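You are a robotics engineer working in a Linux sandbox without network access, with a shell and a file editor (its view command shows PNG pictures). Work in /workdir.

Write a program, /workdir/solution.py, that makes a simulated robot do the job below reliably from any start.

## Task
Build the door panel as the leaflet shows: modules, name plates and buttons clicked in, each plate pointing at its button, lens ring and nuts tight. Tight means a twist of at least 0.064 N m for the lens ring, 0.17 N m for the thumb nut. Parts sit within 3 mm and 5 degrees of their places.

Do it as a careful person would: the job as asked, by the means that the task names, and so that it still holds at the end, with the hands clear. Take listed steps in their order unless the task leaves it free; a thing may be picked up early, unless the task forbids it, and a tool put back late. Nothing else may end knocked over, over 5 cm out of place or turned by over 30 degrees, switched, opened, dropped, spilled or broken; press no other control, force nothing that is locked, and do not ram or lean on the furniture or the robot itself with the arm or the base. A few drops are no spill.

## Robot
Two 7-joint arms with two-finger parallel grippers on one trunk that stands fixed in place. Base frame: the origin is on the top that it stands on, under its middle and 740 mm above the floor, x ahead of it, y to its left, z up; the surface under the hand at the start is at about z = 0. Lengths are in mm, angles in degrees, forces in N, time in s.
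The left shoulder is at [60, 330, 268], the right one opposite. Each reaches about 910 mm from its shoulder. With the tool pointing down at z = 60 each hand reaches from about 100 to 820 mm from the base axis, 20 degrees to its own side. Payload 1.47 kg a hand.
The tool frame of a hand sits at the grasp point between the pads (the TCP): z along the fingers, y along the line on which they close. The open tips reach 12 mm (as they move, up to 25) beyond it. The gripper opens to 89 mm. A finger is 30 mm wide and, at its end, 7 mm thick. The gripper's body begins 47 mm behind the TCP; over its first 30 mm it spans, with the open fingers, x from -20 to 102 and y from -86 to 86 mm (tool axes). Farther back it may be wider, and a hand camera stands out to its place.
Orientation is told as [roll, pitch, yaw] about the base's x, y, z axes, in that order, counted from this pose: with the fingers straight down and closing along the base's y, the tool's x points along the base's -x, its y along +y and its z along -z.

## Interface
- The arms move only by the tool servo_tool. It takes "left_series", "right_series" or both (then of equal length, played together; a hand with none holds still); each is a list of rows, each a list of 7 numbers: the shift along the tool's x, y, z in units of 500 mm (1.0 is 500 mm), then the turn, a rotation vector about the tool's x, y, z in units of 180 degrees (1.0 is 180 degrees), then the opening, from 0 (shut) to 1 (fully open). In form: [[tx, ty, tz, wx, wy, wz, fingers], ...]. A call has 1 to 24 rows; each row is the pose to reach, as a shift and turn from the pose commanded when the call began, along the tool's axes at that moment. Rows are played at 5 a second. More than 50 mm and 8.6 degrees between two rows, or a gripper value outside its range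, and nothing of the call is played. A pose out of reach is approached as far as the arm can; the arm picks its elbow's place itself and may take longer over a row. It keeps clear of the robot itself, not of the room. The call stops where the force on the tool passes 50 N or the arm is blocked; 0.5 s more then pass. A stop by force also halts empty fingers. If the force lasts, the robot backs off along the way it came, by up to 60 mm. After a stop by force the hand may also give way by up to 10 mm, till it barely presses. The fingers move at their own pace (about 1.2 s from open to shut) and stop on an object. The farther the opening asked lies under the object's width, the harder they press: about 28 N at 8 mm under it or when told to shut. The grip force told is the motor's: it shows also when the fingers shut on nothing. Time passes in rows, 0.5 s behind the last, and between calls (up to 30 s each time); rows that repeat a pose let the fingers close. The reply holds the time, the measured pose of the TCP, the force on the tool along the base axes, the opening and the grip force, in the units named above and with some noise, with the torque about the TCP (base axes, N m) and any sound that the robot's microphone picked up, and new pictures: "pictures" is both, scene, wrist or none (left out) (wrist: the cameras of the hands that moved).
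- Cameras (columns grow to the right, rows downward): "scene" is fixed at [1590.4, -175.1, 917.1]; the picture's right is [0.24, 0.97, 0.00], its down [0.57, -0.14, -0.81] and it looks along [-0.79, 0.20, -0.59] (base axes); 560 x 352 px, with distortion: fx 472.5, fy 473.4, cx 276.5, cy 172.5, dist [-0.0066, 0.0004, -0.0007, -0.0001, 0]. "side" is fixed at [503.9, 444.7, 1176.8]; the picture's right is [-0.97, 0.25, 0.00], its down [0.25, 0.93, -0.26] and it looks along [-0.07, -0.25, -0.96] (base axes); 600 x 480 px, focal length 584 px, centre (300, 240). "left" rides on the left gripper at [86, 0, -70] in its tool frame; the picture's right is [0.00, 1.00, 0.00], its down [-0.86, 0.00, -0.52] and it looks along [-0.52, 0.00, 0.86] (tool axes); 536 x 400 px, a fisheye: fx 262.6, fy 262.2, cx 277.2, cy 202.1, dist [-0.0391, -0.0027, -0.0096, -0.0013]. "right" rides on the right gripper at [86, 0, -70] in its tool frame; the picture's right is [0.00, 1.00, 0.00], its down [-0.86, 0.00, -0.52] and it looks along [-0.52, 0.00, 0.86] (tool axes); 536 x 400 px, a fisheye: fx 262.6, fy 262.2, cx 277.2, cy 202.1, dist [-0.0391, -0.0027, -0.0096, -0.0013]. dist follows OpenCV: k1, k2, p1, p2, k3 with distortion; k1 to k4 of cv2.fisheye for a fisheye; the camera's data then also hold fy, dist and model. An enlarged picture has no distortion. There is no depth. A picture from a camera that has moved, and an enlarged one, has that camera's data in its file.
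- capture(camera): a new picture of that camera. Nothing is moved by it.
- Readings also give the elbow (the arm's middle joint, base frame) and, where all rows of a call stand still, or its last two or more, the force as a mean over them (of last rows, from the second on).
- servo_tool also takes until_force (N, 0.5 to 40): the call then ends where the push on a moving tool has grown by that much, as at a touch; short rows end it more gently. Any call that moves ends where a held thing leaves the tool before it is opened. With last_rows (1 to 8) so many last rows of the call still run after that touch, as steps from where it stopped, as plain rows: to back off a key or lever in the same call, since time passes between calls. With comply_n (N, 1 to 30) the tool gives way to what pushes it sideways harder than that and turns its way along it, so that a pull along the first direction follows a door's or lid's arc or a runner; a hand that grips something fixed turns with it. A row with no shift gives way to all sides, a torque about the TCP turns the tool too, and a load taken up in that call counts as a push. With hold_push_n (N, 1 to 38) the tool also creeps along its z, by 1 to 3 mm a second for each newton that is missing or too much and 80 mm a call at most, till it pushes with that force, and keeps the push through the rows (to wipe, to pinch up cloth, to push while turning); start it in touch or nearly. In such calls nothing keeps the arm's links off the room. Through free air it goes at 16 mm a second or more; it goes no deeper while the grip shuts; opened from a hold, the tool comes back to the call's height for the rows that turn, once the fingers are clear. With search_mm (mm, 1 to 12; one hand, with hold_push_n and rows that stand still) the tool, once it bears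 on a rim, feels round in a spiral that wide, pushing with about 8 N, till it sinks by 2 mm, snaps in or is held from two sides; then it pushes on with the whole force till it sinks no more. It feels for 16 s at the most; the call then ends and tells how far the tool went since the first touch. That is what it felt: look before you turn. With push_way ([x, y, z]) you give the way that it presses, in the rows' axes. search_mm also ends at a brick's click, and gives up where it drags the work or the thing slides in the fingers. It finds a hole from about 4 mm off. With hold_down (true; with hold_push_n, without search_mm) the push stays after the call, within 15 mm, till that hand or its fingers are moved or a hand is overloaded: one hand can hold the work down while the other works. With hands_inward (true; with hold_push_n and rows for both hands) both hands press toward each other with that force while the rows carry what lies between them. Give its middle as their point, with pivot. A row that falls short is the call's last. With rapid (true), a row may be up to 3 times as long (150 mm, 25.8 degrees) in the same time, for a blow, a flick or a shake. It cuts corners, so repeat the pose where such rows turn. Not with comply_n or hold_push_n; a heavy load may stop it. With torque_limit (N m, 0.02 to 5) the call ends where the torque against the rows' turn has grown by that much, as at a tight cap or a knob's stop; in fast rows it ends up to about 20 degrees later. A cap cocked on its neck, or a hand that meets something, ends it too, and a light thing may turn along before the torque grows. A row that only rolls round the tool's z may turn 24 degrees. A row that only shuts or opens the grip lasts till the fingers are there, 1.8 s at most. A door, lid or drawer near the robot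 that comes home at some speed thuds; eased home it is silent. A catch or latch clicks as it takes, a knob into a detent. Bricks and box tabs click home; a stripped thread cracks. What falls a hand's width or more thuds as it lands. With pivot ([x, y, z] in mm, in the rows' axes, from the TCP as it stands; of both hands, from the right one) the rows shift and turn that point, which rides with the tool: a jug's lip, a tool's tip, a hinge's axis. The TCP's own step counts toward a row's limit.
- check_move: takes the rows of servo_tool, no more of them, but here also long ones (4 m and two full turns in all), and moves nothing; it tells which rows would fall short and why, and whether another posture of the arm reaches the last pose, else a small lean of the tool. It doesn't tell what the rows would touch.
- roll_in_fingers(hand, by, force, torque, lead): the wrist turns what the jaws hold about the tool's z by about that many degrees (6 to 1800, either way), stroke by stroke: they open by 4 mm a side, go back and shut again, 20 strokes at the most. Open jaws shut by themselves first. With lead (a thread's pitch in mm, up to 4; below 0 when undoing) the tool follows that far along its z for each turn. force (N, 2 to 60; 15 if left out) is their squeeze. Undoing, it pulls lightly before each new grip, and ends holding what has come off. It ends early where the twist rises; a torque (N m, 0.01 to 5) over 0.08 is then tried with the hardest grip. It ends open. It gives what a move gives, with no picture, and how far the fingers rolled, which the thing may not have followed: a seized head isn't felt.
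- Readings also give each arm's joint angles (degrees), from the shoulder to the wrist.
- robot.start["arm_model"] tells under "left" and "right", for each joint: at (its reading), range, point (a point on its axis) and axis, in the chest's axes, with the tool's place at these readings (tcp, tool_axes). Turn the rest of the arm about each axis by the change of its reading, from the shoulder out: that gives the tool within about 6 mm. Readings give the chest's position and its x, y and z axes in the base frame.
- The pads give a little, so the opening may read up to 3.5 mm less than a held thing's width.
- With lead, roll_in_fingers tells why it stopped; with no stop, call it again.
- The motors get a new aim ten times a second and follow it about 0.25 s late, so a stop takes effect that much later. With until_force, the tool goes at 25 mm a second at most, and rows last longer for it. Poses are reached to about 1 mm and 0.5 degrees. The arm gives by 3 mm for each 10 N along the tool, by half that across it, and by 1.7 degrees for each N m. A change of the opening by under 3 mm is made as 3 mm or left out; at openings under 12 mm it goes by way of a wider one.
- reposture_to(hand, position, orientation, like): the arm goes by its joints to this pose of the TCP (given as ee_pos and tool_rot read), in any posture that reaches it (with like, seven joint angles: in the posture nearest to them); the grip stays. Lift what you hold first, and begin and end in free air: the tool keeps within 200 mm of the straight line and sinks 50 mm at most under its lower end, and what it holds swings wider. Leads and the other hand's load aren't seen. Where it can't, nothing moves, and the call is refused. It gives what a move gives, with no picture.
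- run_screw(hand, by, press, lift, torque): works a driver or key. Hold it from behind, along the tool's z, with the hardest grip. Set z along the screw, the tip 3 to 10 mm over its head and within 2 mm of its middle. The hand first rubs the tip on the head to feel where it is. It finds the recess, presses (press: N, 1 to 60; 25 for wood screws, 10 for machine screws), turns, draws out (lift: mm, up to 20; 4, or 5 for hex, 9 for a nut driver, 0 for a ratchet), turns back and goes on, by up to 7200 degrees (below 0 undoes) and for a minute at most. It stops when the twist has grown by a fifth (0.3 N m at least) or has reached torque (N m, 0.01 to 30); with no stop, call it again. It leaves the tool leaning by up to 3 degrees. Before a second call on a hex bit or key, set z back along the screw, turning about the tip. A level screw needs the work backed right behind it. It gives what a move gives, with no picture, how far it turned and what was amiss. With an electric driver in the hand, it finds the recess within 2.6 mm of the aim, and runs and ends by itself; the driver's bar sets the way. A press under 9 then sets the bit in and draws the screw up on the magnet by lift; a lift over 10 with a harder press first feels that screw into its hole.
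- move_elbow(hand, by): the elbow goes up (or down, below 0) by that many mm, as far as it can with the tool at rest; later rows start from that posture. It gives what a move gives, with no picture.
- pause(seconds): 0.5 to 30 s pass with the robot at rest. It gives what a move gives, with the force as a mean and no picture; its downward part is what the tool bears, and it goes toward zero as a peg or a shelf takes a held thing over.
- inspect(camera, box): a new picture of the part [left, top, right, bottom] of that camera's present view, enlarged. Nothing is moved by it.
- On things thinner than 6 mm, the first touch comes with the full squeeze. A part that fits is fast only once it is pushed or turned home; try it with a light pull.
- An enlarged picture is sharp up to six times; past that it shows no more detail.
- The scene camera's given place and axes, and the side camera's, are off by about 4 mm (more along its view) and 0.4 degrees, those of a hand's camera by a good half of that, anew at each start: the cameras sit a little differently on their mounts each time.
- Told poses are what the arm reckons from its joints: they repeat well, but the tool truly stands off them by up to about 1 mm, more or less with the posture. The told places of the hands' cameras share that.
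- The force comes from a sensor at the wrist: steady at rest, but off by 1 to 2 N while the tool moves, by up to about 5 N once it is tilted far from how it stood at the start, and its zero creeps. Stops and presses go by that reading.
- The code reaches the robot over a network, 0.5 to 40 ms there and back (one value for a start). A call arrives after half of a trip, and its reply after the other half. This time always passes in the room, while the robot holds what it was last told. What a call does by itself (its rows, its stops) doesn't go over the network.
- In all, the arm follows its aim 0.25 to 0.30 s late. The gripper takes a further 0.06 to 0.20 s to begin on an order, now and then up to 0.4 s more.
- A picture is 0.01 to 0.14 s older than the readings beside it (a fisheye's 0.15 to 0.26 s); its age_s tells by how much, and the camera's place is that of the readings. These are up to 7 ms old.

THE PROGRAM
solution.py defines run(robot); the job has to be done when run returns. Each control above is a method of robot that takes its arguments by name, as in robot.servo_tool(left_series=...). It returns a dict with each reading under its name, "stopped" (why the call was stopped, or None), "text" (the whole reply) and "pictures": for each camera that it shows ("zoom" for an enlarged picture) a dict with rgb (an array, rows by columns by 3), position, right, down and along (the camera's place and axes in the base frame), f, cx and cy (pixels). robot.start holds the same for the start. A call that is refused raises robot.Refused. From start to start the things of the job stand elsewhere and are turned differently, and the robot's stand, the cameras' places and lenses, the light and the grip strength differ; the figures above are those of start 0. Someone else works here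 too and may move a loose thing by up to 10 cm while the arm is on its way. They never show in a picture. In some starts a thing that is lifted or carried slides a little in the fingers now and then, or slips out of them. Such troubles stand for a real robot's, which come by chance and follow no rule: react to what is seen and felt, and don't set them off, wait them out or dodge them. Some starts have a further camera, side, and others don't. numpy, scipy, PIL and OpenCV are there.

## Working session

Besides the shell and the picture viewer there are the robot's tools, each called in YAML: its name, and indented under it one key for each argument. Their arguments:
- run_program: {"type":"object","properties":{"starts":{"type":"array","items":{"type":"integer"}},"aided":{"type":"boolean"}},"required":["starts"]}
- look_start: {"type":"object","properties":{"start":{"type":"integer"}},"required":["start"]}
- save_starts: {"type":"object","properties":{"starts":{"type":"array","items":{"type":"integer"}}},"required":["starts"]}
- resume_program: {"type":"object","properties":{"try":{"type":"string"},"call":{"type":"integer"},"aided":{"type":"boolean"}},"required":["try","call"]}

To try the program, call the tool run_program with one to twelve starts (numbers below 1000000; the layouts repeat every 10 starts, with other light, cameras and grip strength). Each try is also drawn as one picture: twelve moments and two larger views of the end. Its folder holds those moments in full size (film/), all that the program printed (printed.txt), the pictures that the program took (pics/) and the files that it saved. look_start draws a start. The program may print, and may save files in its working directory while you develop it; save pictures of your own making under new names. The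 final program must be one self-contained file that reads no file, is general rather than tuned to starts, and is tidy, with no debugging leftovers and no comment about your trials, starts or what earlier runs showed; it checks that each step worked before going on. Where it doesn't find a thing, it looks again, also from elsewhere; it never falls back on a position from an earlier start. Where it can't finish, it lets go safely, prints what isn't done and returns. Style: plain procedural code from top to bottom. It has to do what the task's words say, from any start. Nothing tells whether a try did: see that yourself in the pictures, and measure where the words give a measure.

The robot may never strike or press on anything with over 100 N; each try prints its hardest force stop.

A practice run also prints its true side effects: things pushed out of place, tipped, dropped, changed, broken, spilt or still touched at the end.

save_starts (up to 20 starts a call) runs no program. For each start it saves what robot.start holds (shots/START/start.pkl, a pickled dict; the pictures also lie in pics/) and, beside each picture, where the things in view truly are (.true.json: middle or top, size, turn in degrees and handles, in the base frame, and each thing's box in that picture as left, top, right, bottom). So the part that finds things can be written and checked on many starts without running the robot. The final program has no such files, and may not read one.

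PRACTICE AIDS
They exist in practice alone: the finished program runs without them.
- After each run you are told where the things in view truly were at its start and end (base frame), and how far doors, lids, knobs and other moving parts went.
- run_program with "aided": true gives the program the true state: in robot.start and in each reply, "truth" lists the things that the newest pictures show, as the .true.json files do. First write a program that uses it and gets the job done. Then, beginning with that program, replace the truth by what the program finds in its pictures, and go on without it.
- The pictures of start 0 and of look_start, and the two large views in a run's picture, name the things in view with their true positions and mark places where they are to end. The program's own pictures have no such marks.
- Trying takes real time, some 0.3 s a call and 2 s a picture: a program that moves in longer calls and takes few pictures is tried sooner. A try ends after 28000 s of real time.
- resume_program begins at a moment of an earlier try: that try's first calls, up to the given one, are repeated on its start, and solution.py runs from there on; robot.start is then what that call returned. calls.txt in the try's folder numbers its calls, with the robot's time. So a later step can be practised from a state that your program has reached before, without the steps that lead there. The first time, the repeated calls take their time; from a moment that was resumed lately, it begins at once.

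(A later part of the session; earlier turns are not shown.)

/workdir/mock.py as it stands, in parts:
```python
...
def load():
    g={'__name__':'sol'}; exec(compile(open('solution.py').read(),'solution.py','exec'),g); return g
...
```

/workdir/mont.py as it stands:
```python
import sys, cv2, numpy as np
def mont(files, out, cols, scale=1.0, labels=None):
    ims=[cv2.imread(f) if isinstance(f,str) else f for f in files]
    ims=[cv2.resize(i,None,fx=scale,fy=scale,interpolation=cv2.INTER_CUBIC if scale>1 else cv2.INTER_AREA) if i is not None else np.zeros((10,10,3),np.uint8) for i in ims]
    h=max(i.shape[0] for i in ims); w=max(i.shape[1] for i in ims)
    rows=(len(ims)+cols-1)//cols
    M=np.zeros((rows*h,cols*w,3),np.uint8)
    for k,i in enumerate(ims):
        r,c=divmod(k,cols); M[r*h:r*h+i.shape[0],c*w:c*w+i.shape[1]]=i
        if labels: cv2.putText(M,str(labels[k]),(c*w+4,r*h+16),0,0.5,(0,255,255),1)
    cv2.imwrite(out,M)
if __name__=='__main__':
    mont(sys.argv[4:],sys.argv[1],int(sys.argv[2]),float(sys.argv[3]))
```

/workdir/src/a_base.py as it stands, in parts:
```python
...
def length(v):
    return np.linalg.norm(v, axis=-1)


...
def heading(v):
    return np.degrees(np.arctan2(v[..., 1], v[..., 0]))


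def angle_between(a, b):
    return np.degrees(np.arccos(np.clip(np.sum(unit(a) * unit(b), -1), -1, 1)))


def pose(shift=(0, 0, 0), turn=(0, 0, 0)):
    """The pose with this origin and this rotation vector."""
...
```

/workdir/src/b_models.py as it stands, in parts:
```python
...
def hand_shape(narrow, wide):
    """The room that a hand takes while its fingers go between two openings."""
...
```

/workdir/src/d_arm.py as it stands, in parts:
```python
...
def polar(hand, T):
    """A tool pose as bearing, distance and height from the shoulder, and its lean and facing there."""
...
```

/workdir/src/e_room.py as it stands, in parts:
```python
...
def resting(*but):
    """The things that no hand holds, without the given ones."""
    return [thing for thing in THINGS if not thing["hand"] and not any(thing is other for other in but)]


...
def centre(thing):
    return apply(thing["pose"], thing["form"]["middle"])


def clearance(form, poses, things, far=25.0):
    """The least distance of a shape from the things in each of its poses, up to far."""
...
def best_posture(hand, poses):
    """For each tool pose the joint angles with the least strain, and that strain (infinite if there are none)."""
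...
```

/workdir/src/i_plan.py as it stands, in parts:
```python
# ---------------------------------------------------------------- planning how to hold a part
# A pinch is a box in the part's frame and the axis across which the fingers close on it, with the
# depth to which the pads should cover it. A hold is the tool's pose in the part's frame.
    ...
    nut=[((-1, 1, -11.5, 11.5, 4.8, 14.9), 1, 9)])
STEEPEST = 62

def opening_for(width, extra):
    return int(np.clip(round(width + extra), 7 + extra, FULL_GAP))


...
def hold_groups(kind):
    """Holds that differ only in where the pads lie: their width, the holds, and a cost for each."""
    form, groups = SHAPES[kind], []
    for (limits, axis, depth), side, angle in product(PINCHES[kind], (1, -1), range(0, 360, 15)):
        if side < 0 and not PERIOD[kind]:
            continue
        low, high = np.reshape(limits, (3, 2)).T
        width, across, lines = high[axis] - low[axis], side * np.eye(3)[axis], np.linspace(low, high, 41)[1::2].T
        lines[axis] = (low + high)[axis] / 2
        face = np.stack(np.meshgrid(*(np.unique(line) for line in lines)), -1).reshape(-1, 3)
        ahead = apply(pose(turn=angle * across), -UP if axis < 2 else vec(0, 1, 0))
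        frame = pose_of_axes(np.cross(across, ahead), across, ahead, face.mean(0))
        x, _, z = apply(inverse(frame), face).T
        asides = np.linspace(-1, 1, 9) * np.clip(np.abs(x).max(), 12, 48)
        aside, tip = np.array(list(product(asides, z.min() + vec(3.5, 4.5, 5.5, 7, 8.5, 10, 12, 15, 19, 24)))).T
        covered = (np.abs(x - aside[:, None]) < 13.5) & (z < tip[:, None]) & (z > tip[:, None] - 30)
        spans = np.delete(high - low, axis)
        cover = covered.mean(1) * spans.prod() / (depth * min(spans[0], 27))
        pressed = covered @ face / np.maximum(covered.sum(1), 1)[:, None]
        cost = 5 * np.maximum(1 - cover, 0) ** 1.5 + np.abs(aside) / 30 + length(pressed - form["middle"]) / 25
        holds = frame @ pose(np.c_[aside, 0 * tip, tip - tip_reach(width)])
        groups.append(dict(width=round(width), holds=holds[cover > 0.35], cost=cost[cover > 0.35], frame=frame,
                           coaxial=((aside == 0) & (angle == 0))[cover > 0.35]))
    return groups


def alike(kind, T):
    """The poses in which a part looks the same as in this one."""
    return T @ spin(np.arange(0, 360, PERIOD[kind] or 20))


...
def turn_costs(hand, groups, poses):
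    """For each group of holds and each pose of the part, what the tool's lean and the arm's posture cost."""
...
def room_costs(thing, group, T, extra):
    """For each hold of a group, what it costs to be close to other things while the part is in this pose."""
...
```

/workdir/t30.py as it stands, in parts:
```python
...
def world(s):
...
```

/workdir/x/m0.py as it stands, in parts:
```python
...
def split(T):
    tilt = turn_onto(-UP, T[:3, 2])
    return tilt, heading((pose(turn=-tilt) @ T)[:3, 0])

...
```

```bash
cd /workdir; cat x/dbg.py x/e14.py mock.py t30.py dev.py
```

```text
# ================= development only
import pickle, time
SHOTS = []
T0 = time.time()
_make_view = make_view
def make_view(picture, hand, T, g):
    v = _make_view(picture, hand, T, g)
    import inspect as _i
    tag = "<".join(f.function for f in _i.stack()[2:5])
    SHOTS.append(dict(picture, rgb=cv2.imencode('.png', picture['rgb'])[1], tag=tag, hand=hand, pose=(T[:3, 3], T[:3, :3]), gap=g, mount=MOUNT[hand].copy(), joints=STATE[hand + "_joint angles"],
                      time=STATE["time"], things=[(t["name"], t["kind"], t["pose"].copy(), t["hand"]) for t in THINGS]))
    v["index"] = len(SHOTS) - 1
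    return v
def dump():
    pickle.dump(SHOTS, open('shots.pkl', 'wb'))
    pickle.dump(([(t["name"], t["kind"], t["pose"]) for t in THINGS], MOUNT), open('things.pkl', 'wb'))
np.set_printoptions(suppress=True, linewidth=200)
_order = order
def order(control, **arguments):
    r = _order(control, **arguments)
    if "leant" in r["text"]: print("!! LEANT", control, extra(r), STATE["left_joint angles"], STATE["right_joint angles"])
    return r
def extra(r): return " | ".join(l for l in r["text"].split("\n") if l and not l.startswith(("left_", "right_", "time", "chest", "left joints", "right joints")))
def st(h, tag=""):
    r = STATE
    print(f"{tag} t={r['time']} real={time.time()-T0:.0f} p={r[h+'_ee_pos']} rpy={r[h+'_tool_rot']} F={r[h+'_wrist_force']} T={r[h+'_ft_torque']} gap={r[h+'_finger_gap']} q={r[h+'_joint angles']}", extra(r))
def show(T): return f"{T[:3,3].round(2)} yaw {heading(T[:3,0]):.2f} tilt {angle_between(T[:3,2],UP):.2f}"

_in_reach = in_reach
def in_reach(hand, poses):
    ok = _in_reach(hand, poses)
    if not ok:
        q = joints_of(hand)
        for T in poses: q = solve(hand, T[None], q, np.ones(7), 4)[0]
        t = STATE["text"]; print("   refused:", hand, len(poses), t[t.find("(row"):][:85].replace("\n", " "), joints_of(hand)[0].round(), q[0].round(), polar(hand, poses[-1]).round())
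    return ok

NAMES=['camera','speaker','reader','block','block','rail','rail','ring','yellow plate','green plate','white plate','nut','nut','button','button','button']
def run(robot):
  try:
    begin(robot)
    for h in HANDS:
        glide(h, lifted(tool(h), 400 - tool(h)[2, 3]))
    for h in HANDS:
        reposture(h, from_polar(h, PARKED[h]))
    V = survey()
    T = find_leaflet(V); add_thing("leaflet", "leaflet", T)
    P = find_panel(V); add_thing("panel", "panel", P); add_thing("mat", "mat", P)
    for h in HANDS[::-1]:
        panel()["pose"] = calibrate(h, V)
    left = find_parts(NAMES, V, (-590, -245), (590, 300))
    print("missing", left, "views", len(SHOTS), "t", STATE["time"], "real", round(time.time() - T0))
  finally:
    dump()
import pickle,numpy as np
class Mock:
    class Refused(Exception): pass
    def __init__(s,g,start):
        s.g=g; s.start=pickle.load(open(f'shots/{start}/start.pkl','rb')); s.q={h:np.array([s.start[h+'_joint angles']]) for h in('left','right')}
        s.gap={h:88.8 for h in s.q}; s.t=0; s.calls=0; s.width={h:0 for h in s.q}; s.minease=99
    def T(s,h): return s.g['forward'](h,s.q[h])[2][0]
    def reply(s,text='',stopped=None,**k):
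        g=s.g; r=dict(time=round(s.t,1),text=text,stopped=stopped,pictures={}); s.calls+=1
        for h in s.q:
            T=s.T(h); r[h+'_ee_pos']=T[:3,3].round(1).tolist(); r[h+'_tool_rot']=g['Rotation'].from_matrix((T@g['DOWN'])[:3,:3]).as_euler('xyz',degrees=True).round(1).tolist()
            r[h+'_joint angles']=s.q[h][0].round(1).tolist(); r[h+'_finger_gap']=s.gap[h]; r[h+'_wrist_force']=[0,0,0]; r[h+'_ft_torque']=[0,0,0]; r[h+'_grasp_force']=0
        r.update(k); return r
    def servo_tool(s,left_series=None,right_series=None,**o):
        g=s.g
        for h,rows in(('left',left_series),('right',right_series)):
            if not rows: continue
            assert 1<=len(rows)<=24,len(rows)
            T0=s.T(h); last=np.eye(4)
            for r in np.array(rows):
                D=g['pose'](r[:3]*500,r[3:6]*180); E=g['inverse'](last)@D; last=D; w=g['turn_of'](E)
                assert np.linalg.norm(E[:3,3])<=50 and (np.linalg.norm(w)<=8.6 or (np.linalg.norm(w[:2])<.5 and abs(w[2])<=24.01)),(E,w)
                s.q[h],m=g['solve'](h,(T0@D)[None],s.q[h],np.ones(7),6); s.gap[h]=max(r[6]*88.8,s.width[h]); s.t+=.2
                e=g['arm_ease'](h,s.q[h],m)[0]
                if e<-8: print('   MOCK ease',h,round(e),s.q[h].round())
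        s.t+=.5
        return s.reply()
    def check_move(s,**k): return s.reply('every row is in reach')
    def move_elbow(s,**k): return s.reply()
    def pause(s,**k): return s.reply()
    def reposture_to(s,hand,position,orientation,like): s.q[hand]=np.array([like]); s.t+=2; return s.reply()
    def inspect(s,camera,box):
        assert 0<=box[0]<box[2]<=536 and 0<=box[1]<box[3]<=400,box
        L=s.start['pictures'][camera]; f=L['f']; a=(np.array(box,float).reshape(2,2)-(L['cx'],L['cy']))/f; a=np.tan(a); F=536/(a[1]-a[0]).mean()
        return s.reply(pictures={'zoom':dict(rgb=np.zeros((536,536,3),np.uint8),f=F,cx=-a[0,0]*F,cy=-a[0,1]*F)})
def load():
    g={'__name__':'sol'}; exec(compile(open('solution.py').read(),'solution.py','exec'),g); return g
if __name__=='__main__':
    import sys
    g=load(); m=Mock(g,int(sys.argv[1])); g['run'](m); print(m.t,m.calls)
# offline planning through the whole job, from truth-like poses
from dev import *
import sys,time
np.set_printoptions(suppress=True,linewidth=200)
def world(s):
    L,g=lib(); S=pickle.load(open(f'shots/{s%10}/start.pkl','rb'))
    class R: pass
    R.start=S; g['begin'](R); lf,P=pickle.load(open('scene0.pkl','rb'))[30+s%10]
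    L.add_thing('leaflet','leaflet',lf); L.add_thing('panel','panel',P); L.add_thing('mat','mat',P)
    known={31:'019',32:'020',34:'020',36:'020',37:'020',39:'020'}.get(30+s%10)
    th=pickle.load(open(f'runs/{known}_start{30+s%10}/things.pkl','rb'))[0] if known else []
    for x in layout(s):
        name=KIND[x['name'].split()[0]]; kind=name.split()[-1]; form=L.SHAPES[kind]; c=np.array(x['centre'])
        T=L.pose(c)@L.spin(x['yaw'])@L.pose(-form['middle'])
        if x['tilt']>2:
            seen=[T for n,k,T in th if n==name and L.length(L.apply(T,form['middle'])-c)<4]
            if seen: T=seen[0]
            elif x['tilt']<45: T=L.propped(form,T)
            elif kind=='rail': T=L.pose(c)@L.spin(x['yaw'])@L.pose(turn=(-90,0,0))@L.pose(-form['middle'])
            elif kind=='plate': T=L.pose(c)@L.spin(x['yaw']-90)@L.pose(turn=(0,90,0))@L.pose(-form['middle'])
        T=L.lifted(T,-min(L.clearance(form,T[None],[t])[0] for t in L.things_of('table','mat')))
        L.add_thing(name,kind,T)
    return L,g
if __name__=='__main__':
  for s in map(int,sys.argv[1:]):
    L,g=world(s); P=L.panel()['pose']; pose,spin=L.pose,L.spin
    if s%10 in(5,8): L.THINGS[:]=[t for t in L.THINGS if t['kind']!='leaflet']
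    steps=[(k,[pose((x,0,12))],3) for k,x in L.BAYS.items()]+[('ring',[pose((-101,0,42))],1)]+[(c+' plate',[pose((x,L.PLATE_Y,30))],1) for c,x in L.ROWS.items()]
    two=lambda T:[T,spin(180)@T]
    steps+=[('button',[pose((x,L.BUTTON_Y,30)) for x in L.ROWS.values()],1)]*3+[('rail',two(pose((0,35,30))),0)]*2+[('block',two(pose((144,0,30))),4)]*2+[('nut',two(pose((144,0,50))),0)]*2
    print('==',s)
    for name,seats,rest in steps:
        kind=name.split()[-1]; t0=time.time()
        seats=[P@S for S in seats if not any(t['done'] and t['kind']==kind and L.length(t['pose'][:3,3]-(P@S)[:3,3])<3 for t in L.THINGS)]
        goals=np.concatenate([L.alike(kind,L.lifted(S,rest)) for S in seats])
        ths=[t for t in L.THINGS if t['name']==name and not t['done']]
        plans=[p for p in (L.plan_move(t,goals,0,coaxial=kind in('ring','nut')) for t in ths) if p]
        if plans:
            p=min(plans,key=lambda p:p['cost']); t=p['thing']; A,B=p['start']@p['hold'],p['goal']@p['hold']; h=p['hand']
            tip=L.apply(p['hold'],(0,0,L.tip_reach(p['width'])))
            print(f"{name:12} {h[0]} c{p['cost']:.1f} w{p['width']} tip{tip.round(1)} A{L.polar(h,A).round().astype(int)} q3 {L.best_posture(h,A[None])[0][0,2]:.0f} B{L.polar(h,B).round().astype(int)[3:]} {time.time()-t0:.1f}s"); t.update(pose=L.lifted(p['goal'],-rest),done=True)
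        else: print(name,'NONE',[L.centre(t).round() for t in ths],f"{time.time()-t0:.1f}s"); ths[0].update(pose=seats[0],done=True)
import glob,pickle,cv2,numpy as np
from mont import mont
def lib(*names):
    g={'__name__':'sol'}
    for f in sorted(glob.glob('src/*.py')):
        if not names or f[4] in names: exec(compile(open(f).read(),f,'exec'),g)
    return type('L',(),{k:(staticmethod(v) if callable(v) else v) for k,v in g.items() if not k.startswith('__')}),g
def old_views(L,run):
    from ds import load
    V=[]
    for d in load(run):
        T=np.eye(4); T[:3,3],T[:3,:3]=d['pose']
        v=L.make_view(d,d['hand'],T,d['gap']); v['tag']=d['tag']; v['m0']=L.inverse(T)@L.pose_of_axes(*(d[k] for k in('right','down','along','position'))); V.append(v)
    for h in('left','right'):
        M=[v['m0'] for v in V if v['hand']==h]
        if M:
            T=np.mean(M,0); T[:3,:3]=L.Rotation.from_matrix(T[:3,:3]).as_matrix(); L.MOUNT[h]=T
    return V
def draw(L,view,items,s=1.0,gamma=0.75,crop=None):
    im=(255*(view['rgb'][:,:,::-1]/255.)**gamma).astype(np.uint8); im=cv2.resize(im,None,fx=s,fy=s,interpolation=cv2.INTER_CUBIC)
    allp=[]
    for form,T in items:
        e=L.visible_edges(form,T,view)
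        if not len(e): continue
        for u in (L.project(view,L.apply(T,e[:,:3]))+.5)*s-.5: cv2.circle(im,(int(u[0]*16),int(u[1]*16)),16,(0,0,255),-1,cv2.LINE_AA,4); allp.append(u)
    if crop and allp:
        c=(np.min(allp,0)+np.max(allp,0))/2; im=cv2.getRectSubPix(im,(crop,crop),tuple(map(float,c)))
    return im
def show(L,T): return f"{T[:3,3].round(2)} yaw {L.heading(T[:3,0]):.2f} tilt {L.angle_between(T[:3,2],L.UP):.2f}"
def pic_views(L,g,start,run='017'):
    import json
    d=glob.glob(f'runs/{run}_start{start}')[0]; V=[]
    S=pickle.load(open(f'shots/{start%10}/start.pkl','rb'))
    class R: pass
    R.start=S; g['begin'](R)
    for k,f in enumerate(sorted(glob.glob(d+'/pics/*_zoom.json'))[:16]):
        p=json.load(open(f)); p['rgb']=cv2.imread(f[:-4]+'png')[:,:,::-1].copy(); h='left' if k<8 else 'right'
        E=L.pose_of_axes(*(p[k] for k in('right','down','along','position')))
        V.append(L.make_view(p,h,E@L.inverse(L.MOUNT[h]),88.8))
    return V
def layout(start):
    import json
    return json.load(open('layouts.json'))[start%10]
KIND={'side':'rail','end':'block','camera':'camera','speaker':'speaker','reader':'reader','lens':'ring','white':'white plate','yellow':'yellow plate','green':'green plate','call':'button','thumb':'nut'}
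NAMES=['camera','speaker','reader','block','block','rail','rail','ring','yellow plate','green plate','white plate','nut','nut','button','button','button']
def compare(L,things,s,full=False):
    row=[]; used=[]
    for th in things:
        name,kind,T=th['name'],th['kind'],th['pose']
        if name not in NAMES: continue
        m=L.apply(T,L.SHAPES[kind]['middle'])
        near=min([x for x in layout(s) if KIND[x['name'].split()[0]]==name],key=lambda x:L.length(m-x['centre'])); d=L.length(m-near['centre'])
        tilt=L.angle_between(T[:3,2],L.UP); dy=L.wrap(L.heading(T[:3,0])-near['yaw']); per=L.PERIOD[kind]; dy=(dy+per/2)%per-per/2 if per else 0
        bad=d>3 or abs(tilt-near['tilt'])>6 or (abs(dy)>4 and near['tilt']<45)
        if near['centre'] in used: row.append('DUP')
        used.append(near['centre'])
        row.append(f"{name[:3]}:{th.get('merit',0):.2f}"+(f"[{'!!' if bad else ''}d{(m-near['centre']).round(1)} tilt{tilt:.0f}/{near['tilt']} dy{dy:.0f}]" if bad or full else ''))
    return ' '.join(row)
def run_views(L,g,d,start):
    S=pickle.load(open(f'shots/{start%10}/start.pkl','rb'))
    class R: pass
    R.start=S; g['begin'](R); V=[]
    th,M=pickle.load(open(d+'/things.pkl','rb')); L.MOUNT.update(M)
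    for p in pickle.load(open(d+'/shots.pkl','rb')):
        p['rgb']=cv2.imdecode(p['rgb'],1); T=np.eye(4); T[:3,3],T[:3,:3]=p['pose']
        v=L.make_view(p,p['hand'],T,p['gap']); v.update(tag=p['tag'],time=p['time'],joints=p['joints'],things=p['things']); V.append(v)
    return V,[dict(name=n,kind=k,pose=T) for n,k,T in th]
```

View /workdir/start0/pics/000_side.png

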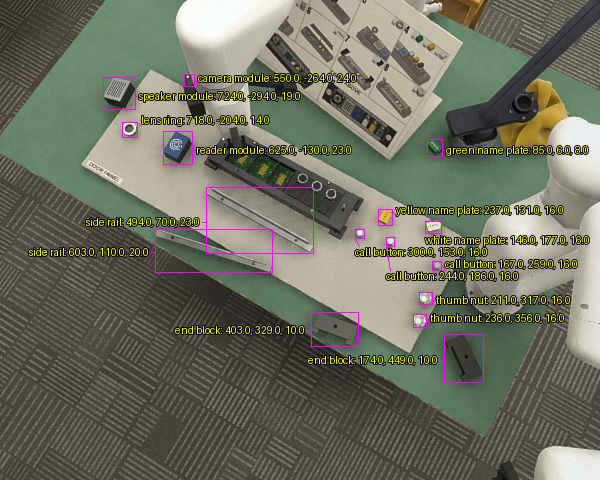

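```bash
cd /workdir; ls runs; python3 - <<'E'
import json
L=json.load(open('layouts.json'))
for i,l in enumerate(L):
    print(i,' '.join(f"{x['name'].split()[0][:3]}({x['centre'][0]:.0f},{x['centre'][1]:.0f}{',t%d'%x['tilt'] if x['tilt']>2 else ''})" for x in l))
E
```

```text
002_start1
003_start1
004_start1
005_start5
006_start5
007_start1
008_start1
009_start21
009_start25
010_start1
011_start1
012_start1
013_start1
014_start1
015_start9
016_start9
017_start30
017_start31
017_start32
017_start33
017_start34
017_start35
017_start36
017_start37
017_start38
017_start39
018_start31
019_start31
020_start30
020_start32
020_start33
020_start34
020_start36
020_start37
020_start39
0 sid(494,70) end(174,449) sid(603,110,t9) end(403,329) cam(550,-264,t10) spe(724,-294,t11) rea(625,-130) len(718,-204) whi(146,177) cal(300,153) yel(237,131) cal(244,186) gre(85,6) cal(167,259) thu(211,317) thu(236,356)
1 sid(494,70) end(410,304,t7) sid(610,71) end(291,303) cam(580,-191) spe(500,-300) rea(641,-120) len(701,-214) whi(65,210,t90) cal(290,167) yel(237,131) cal(243,257) gre(194,173) cal(151,269) thu(228,313) thu(258,415,t84)
2 sid(494,70) end(477,153) sid(649,69) end(291,303) cam(578,-223) spe(608,-330,t10) rea(697,-91) len(693,-198) whi(105,186,t21) cal(283,177) yel(237,131) cal(240,219) gre(194,173) cal(163,258) thu(201,324) thu(391,310,t10)
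3 sid(582,101) end(246,413) sid(482,53) end(412,227,t8) cam(552,-286) spe(592,-369,t19) rea(645,-102) len(671,-196) whi(52,157,t90) cal(272,146) yel(202,95) cal(206,156) gre(159,138) cal(160,191) thu(216,255) thu(199,354,t11)
4 sid(494,0) end(416,234) sid(611,17,t16) end(307,275) cam(578,-311) spe(484,-431) rea(647,-148) len(708,-224) whi(67,72) cal(294,132) yel(237,60) cal(252,153) gre(194,103) cal(166,200) thu(210,264) thu(182,314)
5 sid(421,149) end(441,266,t8) sid(541,124) end(212,454) cam(531,-320) spe(684,-264) rea(662,-113) len(728,-177) whi(126,209) cal(285,230) yel(237,131) cal(240,219) gre(165,185) cal(223,266) thu(223,329) thu(308,420)
6 sid(333,146) end(350,321) sid(641,-44) end(500,155,t16) cam(458,-393) spe(791,-363) rea(640,-227) len(728,-247) whi(139,145) cal(283,106) yel(237,60) cal(240,149) gre(182,93) cal(180,208) thu(223,258) thu(196,317)
7 sid(494,70) end(444,246,t10) sid(572,110) end(291,303) cam(580,-191) spe(635,-242) rea(753,-88) len(690,-161) whi(69,124) cal(271,182) yel(293,141) cal(240,219) gre(182,182) cal(203,291) thu(221,344) thu(243,382)
8 sid(733,-108) end(398,270) sid(804,-55,t90) end(25,134) cam(588,-265) spe(654,-258) rea(661,-109) len(711,-164) whi(106,48) cal(280,199) yel(237,131) cal(240,219) gre(194,173) cal(167,280) thu(212,332) thu(245,421)
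9 sid(494,0) end(403,152) sid(634,16,t7) end(375,252,t10) cam(601,-271) spe(685,-437) rea(749,-152) len(716,-257) whi(101,193,t16) cal(285,127) yel(237,60) cal(220,161) gre(103,-15) cal(193,221) thu(223,258) thu(207,390)
```

```bash
cd /workdir; python3 - <<'E'
import re
s=open('src/i_plan.py').read()
old=s[s.index('# A pinch is'):s.index('STEEPEST')]
new='''# A pinch is a box in the part's frame, the axis across which the fingers close on it, the depth
# to which the pads should cover it, and a cost. A hold is the tool's pose in the part's frame.

PINCHES = {kind: [(limits, 1, 9, 0), (limits, 0, 9, 0)] for kind, half in (("camera", 25.9), ("speaker", 22), ("reader", 18))
           for limits in [(-half, half, -27, 27, 0, 29.4)]} | dict(
    plate=[((-9, 9, -15, 8, 0, 15), 0, 6, 0), ((-2, 2, -15, 15, 0, 15), 1, 8, 3)],
    block=[((-16, 16, -28, 28, 0, 20), 0, 7, 0), ((-25, 16, -42, 42, 0, 20), 1, 7, 4)],
    rail=[((-70, 70, 4, 7, 11, 30), 1, 12, 0), ((-70, 70, -7, 7, 0, 10.2), 2, 8, 0)],
    ring=[((-1, 1, -14.5, 14.5, 0, 11), 1, 8, 0)], button=[((-1, 1, -8, 8, 0.5, 15), 1, 7, 0)],
    nut=[((-1, 1, -11.5, 11.5, 4.8, 14.9), 1, 9, 0)])
'''
s=s.replace(old,new)
s=s.replace("for (limits, axis, depth), side, angle in","for (limits, axis, depth, extra), side, angle in")
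s=s.replace("cost = 5 * np.maximum(1 - cover, 0) ** 1.5 + np.abs(aside) / 30 + length(pressed - form[\"middle\"]) / 25","cost = extra + 5 * np.maximum(1 - cover, 0) ** 1.5 + np.abs(aside) / 12 + length(pressed - form[\"middle\"]) / 25")
open('src/i_plan.py','w').write(s)
E
cat > t31.py <<'E'
from t30 import *
s=int(sys.argv[1]); L,g=world(s)
for name in sys.argv[2:]:
  for t in [t for t in L.THINGS if t['name'].startswith(name)]:
    groups=[x for x in L.hold_groups(t['kind']) if len(x['cost'])]; starts=L.alike(t['kind'],t['pose'])
    print(name,L.centre(t).round(),round(L.heading(t['pose'][:3,0])))
    for h in L.HANDS:
        c=L.turn_costs(h,groups,starts); rows=[]
        for k,i in np.argwhere(c<20):
            r=L.room_costs(t,groups[k],starts[i],10)+groups[k]['cost']; T=starts[i]@groups[k]['holds'][np.argmin(r)]
            q,_=L.best_posture(h,T[None]); rows.append((c[k,i]+r.min(),f"  {h} turn{c[k,i]:.1f} room{r.min():.1f} w{groups[k]['width']} {L.polar(h,T).round()} q{q[0].round()}"))
        for _,r in sorted(rows)[:4]: print(r)
E
python3 t31.py 0 green; python3 t31.py 6 speaker reader ring camera; python3 - <<'E'
import pickle,numpy as np
np.set_printoptions(suppress=True)
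for k,(lf,P) in pickle.load(open('/workdir/scene0.pkl','rb')).items(): print(k,lf[:3,3].round(),np.degrees(np.arctan2(lf[1,0],lf[0,0])).round(),P[:3,3].round(),np.degrees(np.arctan2(P[1,0],P[0,0])).round())
E
```

```text
green [85.  6.  8.] 23
  left turn2.0 roominf w30 [-86. 326.  39. -14.  -5. 109.] q[ 83.  -4.   0. 159.  37.  25.  72.]
  left turn2.1 roominf w30 [-82. 319.  31. -14.  -4. -75.] q[  79.   -3.    0.  160.   38.   24. -113.]
  left turn2.5 roominf w30 [-85. 324.  39. -29.  -9. 108.] q[ 72.  -1.   0. 157.  58.  36.  44.]
  left turn3.7 roominf w30 [-84. 321.  36. -43. -13. 107.] q[ 60.   6.   0. 153.  65.  51.  26.]
  right turn1.5 roominf w30 [ 86. 335.  39.  13.   7. -63.] q[ 81.   3.   0. 149.  21.  38.  40.]
  right turn2.5 roominf w30 [ 85. 339.  39.  27.  14. -62.] q[ 73.  11.   0. 139.  28.  54.  28.]
  right turn2.7 roominf w30 [ 83. 346.  31.  13.   7. 120.] q[  78.    6.    0.  146.   20.   38. -142.]
  right turn3.7 roominf w30 [ 84. 342.  36.  39.  22. -61.] q[ 66.  22.   0. 128.  31.  69.  21.]
speaker [ 791. -363.   15.] -176
reader [ 640. -227.   23.] 91
  left turn2.3 room0.4 w54 [-43. 792.  41. -32. -31. -46.] q[ 36.  67.   0.  55.  57.  42. -91.]
  left turn2.3 room0.4 w54 [-43. 792.  41. -32. -31. -46.] q[ 36.  67.   0.  55.  57.  42. -91.]
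  left turn2.6 room0.6 w36 [-45. 790.  43.  32. -31.  46.] q[ 52.  66.   0.  57. -57.  42.  92.]
  left turn2.6 room0.6 w36 [-45. 790.  43.  32. -31.  46.] q[ 52.  66.   0.  57. -57.  42.  92.]
  right turn1.2 room0.2 w36 [ 10. 584.  43.  -2. -15.  -9.] q[ 36.  32. -25. 115.  25.  22.  -7.]
  right turn1.2 room0.2 w36 [ 10. 584.  43.  -2. -15.  -9.] q[ 36.  32. -25. 115.  25.  22.  -7.]
  right turn4.1 room0.4 w36 [ 10. 576.  45.  -5. -30.  -9.] q[ 65.  44. -50. 119.  88.  17. -52.]
  right turn4.1 room0.4 w36 [ 10. 576.  45.  -5. -30.  -9.] q[ 65.  44. -50. 119.  88.  17. -52.]
ring [ 728. -247.   14.] 135
camera [ 458. -393.   18.] -147
  right turn0.6 room0.1 w54 [ -9. 406.  32. -10.  11.  42.] q[ 20.  18. -25. 131.  -2.  44. -36.]
  right turn0.6 room0.1 w54 [ -9. 406.  32. -10.  11.  42.] q[ 20.  18. -25. 131.  -2.  44. -36.]
  right turn1.0 room0.0 w52 [ -9. 403.  28.   0.  -0. -48.] q[ 44.  17. -50. 142.  27.  30.  28.]
  right turn1.0 room0.0 w52 [ -9. 403.  28.   0.  -0. -48.] q[ 44.  17. -50. 142.  27.  30.  28.]
30 [ 306. -167.    7.] 124.0 [425.   1.   8.] 136.0
31 [ 275. -143.   -4.] 129.0 [426.  -1.   8.] 135.0
32 [ 312. -183.    5.] 124.0 [423.   5.   8.] 135.0
33 [ 273. -164.    4.] 135.0 [387. -40.   8.] 135.0
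34 [ 327. -211.    5.] 135.0 [424. -70.   8.] 136.0
35 [513. -90. 230.] 171.0 [426.   3.   8.] 135.0
36 [ 276. -180.   10.] 135.0 [422. -71.   8.] 135.0
37 [ 307. -196.    8.] 117.0 [424.  -2.   8.] 135.0
38 [ 410. -159.  223.] 99.0 [427.  -2.   8.] 135.0
39 [ 302. -218.    4.] 127.0 [424. -68.   8.] 135.0
```

```bash
cd /workdir; ls runs/020_start36; cat runs/020_start36/printed.txt | cut -c1-330 | head -20; for f in runs/020_start36/*.txt runs/020_start36/*.json; do echo $f; wc $f; done; grep -h -i "LEANT" runs/020_start*/printed.txt | cut -c1-300 | head -20
```

```text
calls.txt
film
film.png
pics
printed.txt
shots.pkl
solution.py
things.pkl
!! LEANT servo_tool the right upper arm leant on something, up to 12 N [6.3, -34.8, -49.2, 109.1, -26.0, 94.8, 25.6] [59.1, 58.9, -62.9, 127.0, -18.7, -25.0, 49.7]
!! LEANT reposture_to the right upper arm leant on something, up to 10 N [6.3, -34.8, -49.2, 109.1, -26.0, 94.8, 25.6] [1.3, 29.3, 1.4, 115.4, -123.9, 26.1, 116.4]
!! LEANT servo_tool the right upper arm leant on something, up to 6 N [6.3, -34.8, -49.2, 109.1, -26.0, 94.8, 25.6] [-3.2, 34.7, 22.1, 95.3, -41.4, 39.0, 29.7]
missing [] views 56 t 225.6 real 385
runs/020_start36/calls.txt
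 193  772 4117 runs/020_start36/calls.txt
runs/020_start36/printed.txt
  4  92 525 runs/020_start36/printed.txt
runs/020_start36/*.json
!! LEANT reposture_to the right upper arm leant on something, up to 7 N [7.0, -35.2, -49.8, 108.8, -26.3, 95.2, 25.6] [-27.1, 22.4, -0.3, 102.5, 14.6, 83.1, -13.9]
!! LEANT servo_tool the right upper arm leant on something, up to 12 N [6.3, -34.8, -49.2, 109.1, -26.0, 94.8, 25.6] [59.1, 58.9, -62.9, 127.0, -18.7, -25.0, 49.7]
!! LEANT reposture_to the right upper arm leant on something, up to 10 N [6.3, -34.8, -49.2, 109.1, -26.0, 94.8, 25.6] [1.3, 29.3, 1.4, 115.4, -123.9, 26.1, 116.4]
!! LEANT servo_tool the right upper arm leant on something, up to 6 N [6.3, -34.8, -49.2, 109.1, -26.0, 94.8, 25.6] [-3.2, 34.7, 22.1, 95.3, -41.4, 39.0, 29.7]
!! LEANT servo_tool the right upper arm leant on something, up to 11 N [1.1, -31.5, -47.0, 109.0, -22.7, 93.5, 22.0] [7.6, 55.0, 2.8, 52.1, 10.2, 68.0, -6.0]
!! LEANT servo_tool the right upper arm leant on something, up to 7 N [6.3, -35.1, -49.4, 109.2, -26.1, 94.6, 25.3] [-9.0, 37.3, 21.4, 81.5, -14.4, 65.1, 8.3]wc: 'runs/020_start36/*.json': No such file or directory
```

```bash
cd /workdir; cat > t32.py <<'E'
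from t30 import *
L,g=world(0)
t=[t for t in L.THINGS if t['name'].startswith('green')][0]
groups=[x for x in L.hold_groups(t['kind']) if len(x['cost'])]
for gr in groups:
    T=t['pose']@gr['holds']
    if L.angle_between(T[0,:3,2],-L.UP)>50: continue
    w=gr['width']; hs=L.hand_shape(w,L.opening_for(w,10))
    r={o['name']:L.clearance(hs,T,[o],4) for o in L.resting(t)}
    own=L.clearance(L.hand_shape(w+4,w+10),gr['holds'],[dict(t,pose=L.pose())],4)
    print(w,T[0,:3,2].round(2),T[0,:3,0].round(1),len(T),{k:round(v.max(),1) for k,v in r.items() if v.min()<4},'own',own.max().round(1))
E
python3 t32.py
```

```text
18 [ 0.  0. -1.] [-0.4  0.9  0. ] 88 {'table': np.int64(4), 'trunk': np.int64(-7), 'leaflet': np.int64(4)} own 1
18 [-0.1   0.24 -0.97] [-0.4  0.9  0.3] 74 {'table': np.int64(4), 'trunk': np.int64(-6), 'leaflet': np.int64(-12)} own 2
18 [-0.2   0.46 -0.87] [-0.3  0.8  0.5] 59 {'table': np.int64(4), 'trunk': np.int64(4), 'leaflet': np.int64(-10)} own 1
18 [-0.28  0.65 -0.71] [-0.3  0.7  0.7] 59 {'table': np.int64(4), 'trunk': np.int64(4), 'leaflet': np.int64(0)} own 1
18 [ 0.28 -0.65 -0.71] [-0.3  0.7 -0.7] 59 {'table': np.int64(4), 'trunk': np.int64(-13)} own 1
18 [ 0.2  -0.46 -0.87] [-0.3  0.8 -0.5] 59 {'table': np.int64(4), 'trunk': np.int64(-13)} own 2
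18 [ 0.1  -0.24 -0.97] [-0.4  0.9 -0.3] 74 {'table': np.int64(4), 'trunk': np.int64(-11)} own 2
18 [ 0.  0. -1.] [ 0.4 -0.9  0. ] 88 {'table': np.int64(4), 'trunk': np.int64(-7), 'leaflet': np.int64(0)} own 1
18 [ 0.1  -0.24 -0.97] [ 0.4 -0.9  0.3] 74 {'table': np.int64(4), 'trunk': np.int64(-11), 'leaflet': np.int64(-6)} own 2
18 [ 0.2  -0.46 -0.87] [ 0.3 -0.8  0.5] 59 {'table': np.int64(4), 'trunk': np.int64(-14), 'leaflet': np.int64(4)} own 1
18 [ 0.28 -0.65 -0.71] [ 0.3 -0.7  0.7] 59 {'table': np.int64(4), 'trunk': np.int64(-13)} own 1
18 [-0.28  0.65 -0.71] [ 0.3 -0.7 -0.7] 59 {'table': np.int64(4), 'trunk': np.int64(4), 'leaflet': np.int64(0)} own 1
18 [-0.2   0.46 -0.87] [ 0.3 -0.8 -0.5] 59 {'table': np.int64(4), 'trunk': np.int64(4), 'leaflet': np.int64(-10)} own 2
18 [-0.1   0.24 -0.97] [ 0.4 -0.9 -0.3] 74 {'table': np.int64(4), 'trunk': np.int64(-6), 'leaflet': np.int64(-12)} own 2
30 [ 0.  0. -1.] [-0.9 -0.4  0. ] 90 {'table': np.int64(4), 'trunk': np.int64(-1), 'leaflet': np.int64(0)} own 2
30 [-0.24 -0.1  -0.97] [-0.9 -0.4  0.3] 88 {'table': np.int64(4), 'trunk': np.int64(4), 'leaflet': np.int64(-1)} own 2
30 [-0.46 -0.2  -0.87] [-0.8 -0.3  0.5] 87 {'table': np.int64(4), 'trunk': np.int64(4), 'leaflet': np.int64(-3)} own 1
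30 [-0.65 -0.28 -0.71] [-0.7 -0.3  0.7] 86 {'table': np.int64(4), 'trunk': np.int64(4), 'leaflet': np.int64(-4)} own 2
30 [ 0.65  0.28 -0.71] [-0.7 -0.3 -0.7] 86 {'table': np.int64(4), 'trunk': np.int64(-25)} own 1
30 [ 0.46  0.2  -0.87] [-0.8 -0.3 -0.5] 87 {'table': np.int64(4), 'trunk': np.int64(-15)} own 2
30 [ 0.24  0.1  -0.97] [-0.9 -0.4 -0.3] 88 {'table': np.int64(4), 'trunk': np.int64(-13), 'leaflet': np.int64(4)} own 2
30 [ 0.  0. -1.] [0.9 0.4 0. ] 90 {'table': np.int64(4), 'trunk': np.int64(3), 'leaflet': np.int64(0)} own 2
30 [ 0.24  0.1  -0.97] [0.9 0.4 0.3] 88 {'table': np.int64(4), 'trunk': np.int64(-10), 'leaflet': np.int64(4)} own 2
30 [ 0.46  0.2  -0.87] [0.8 0.3 0.5] 87 {'table': np.int64(4), 'trunk': np.int64(-14)} own 1
30 [ 0.65  0.28 -0.71] [0.7 0.3 0.7] 86 {'table': np.int64(4), 'trunk': np.int64(-25)} own 2
30 [-0.65 -0.28 -0.71] [ 0.7  0.3 -0.7] 86 {'table': np.int64(4), 'trunk': np.int64(4), 'leaflet': np.int64(-7), 'mat': np.int64(4)} own 1
30 [-0.46 -0.2  -0.87] [ 0.8  0.3 -0.5] 87 {'table': np.int64(4), 'trunk': np.int64(4), 'leaflet': np.int64(-3)} own 2
30 [-0.24 -0.1  -0.97] [ 0.9  0.4 -0.3] 88 {'table': np.int64(4), 'trunk': np.int64(4), 'leaflet': np.int64(-1)} own 2
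```

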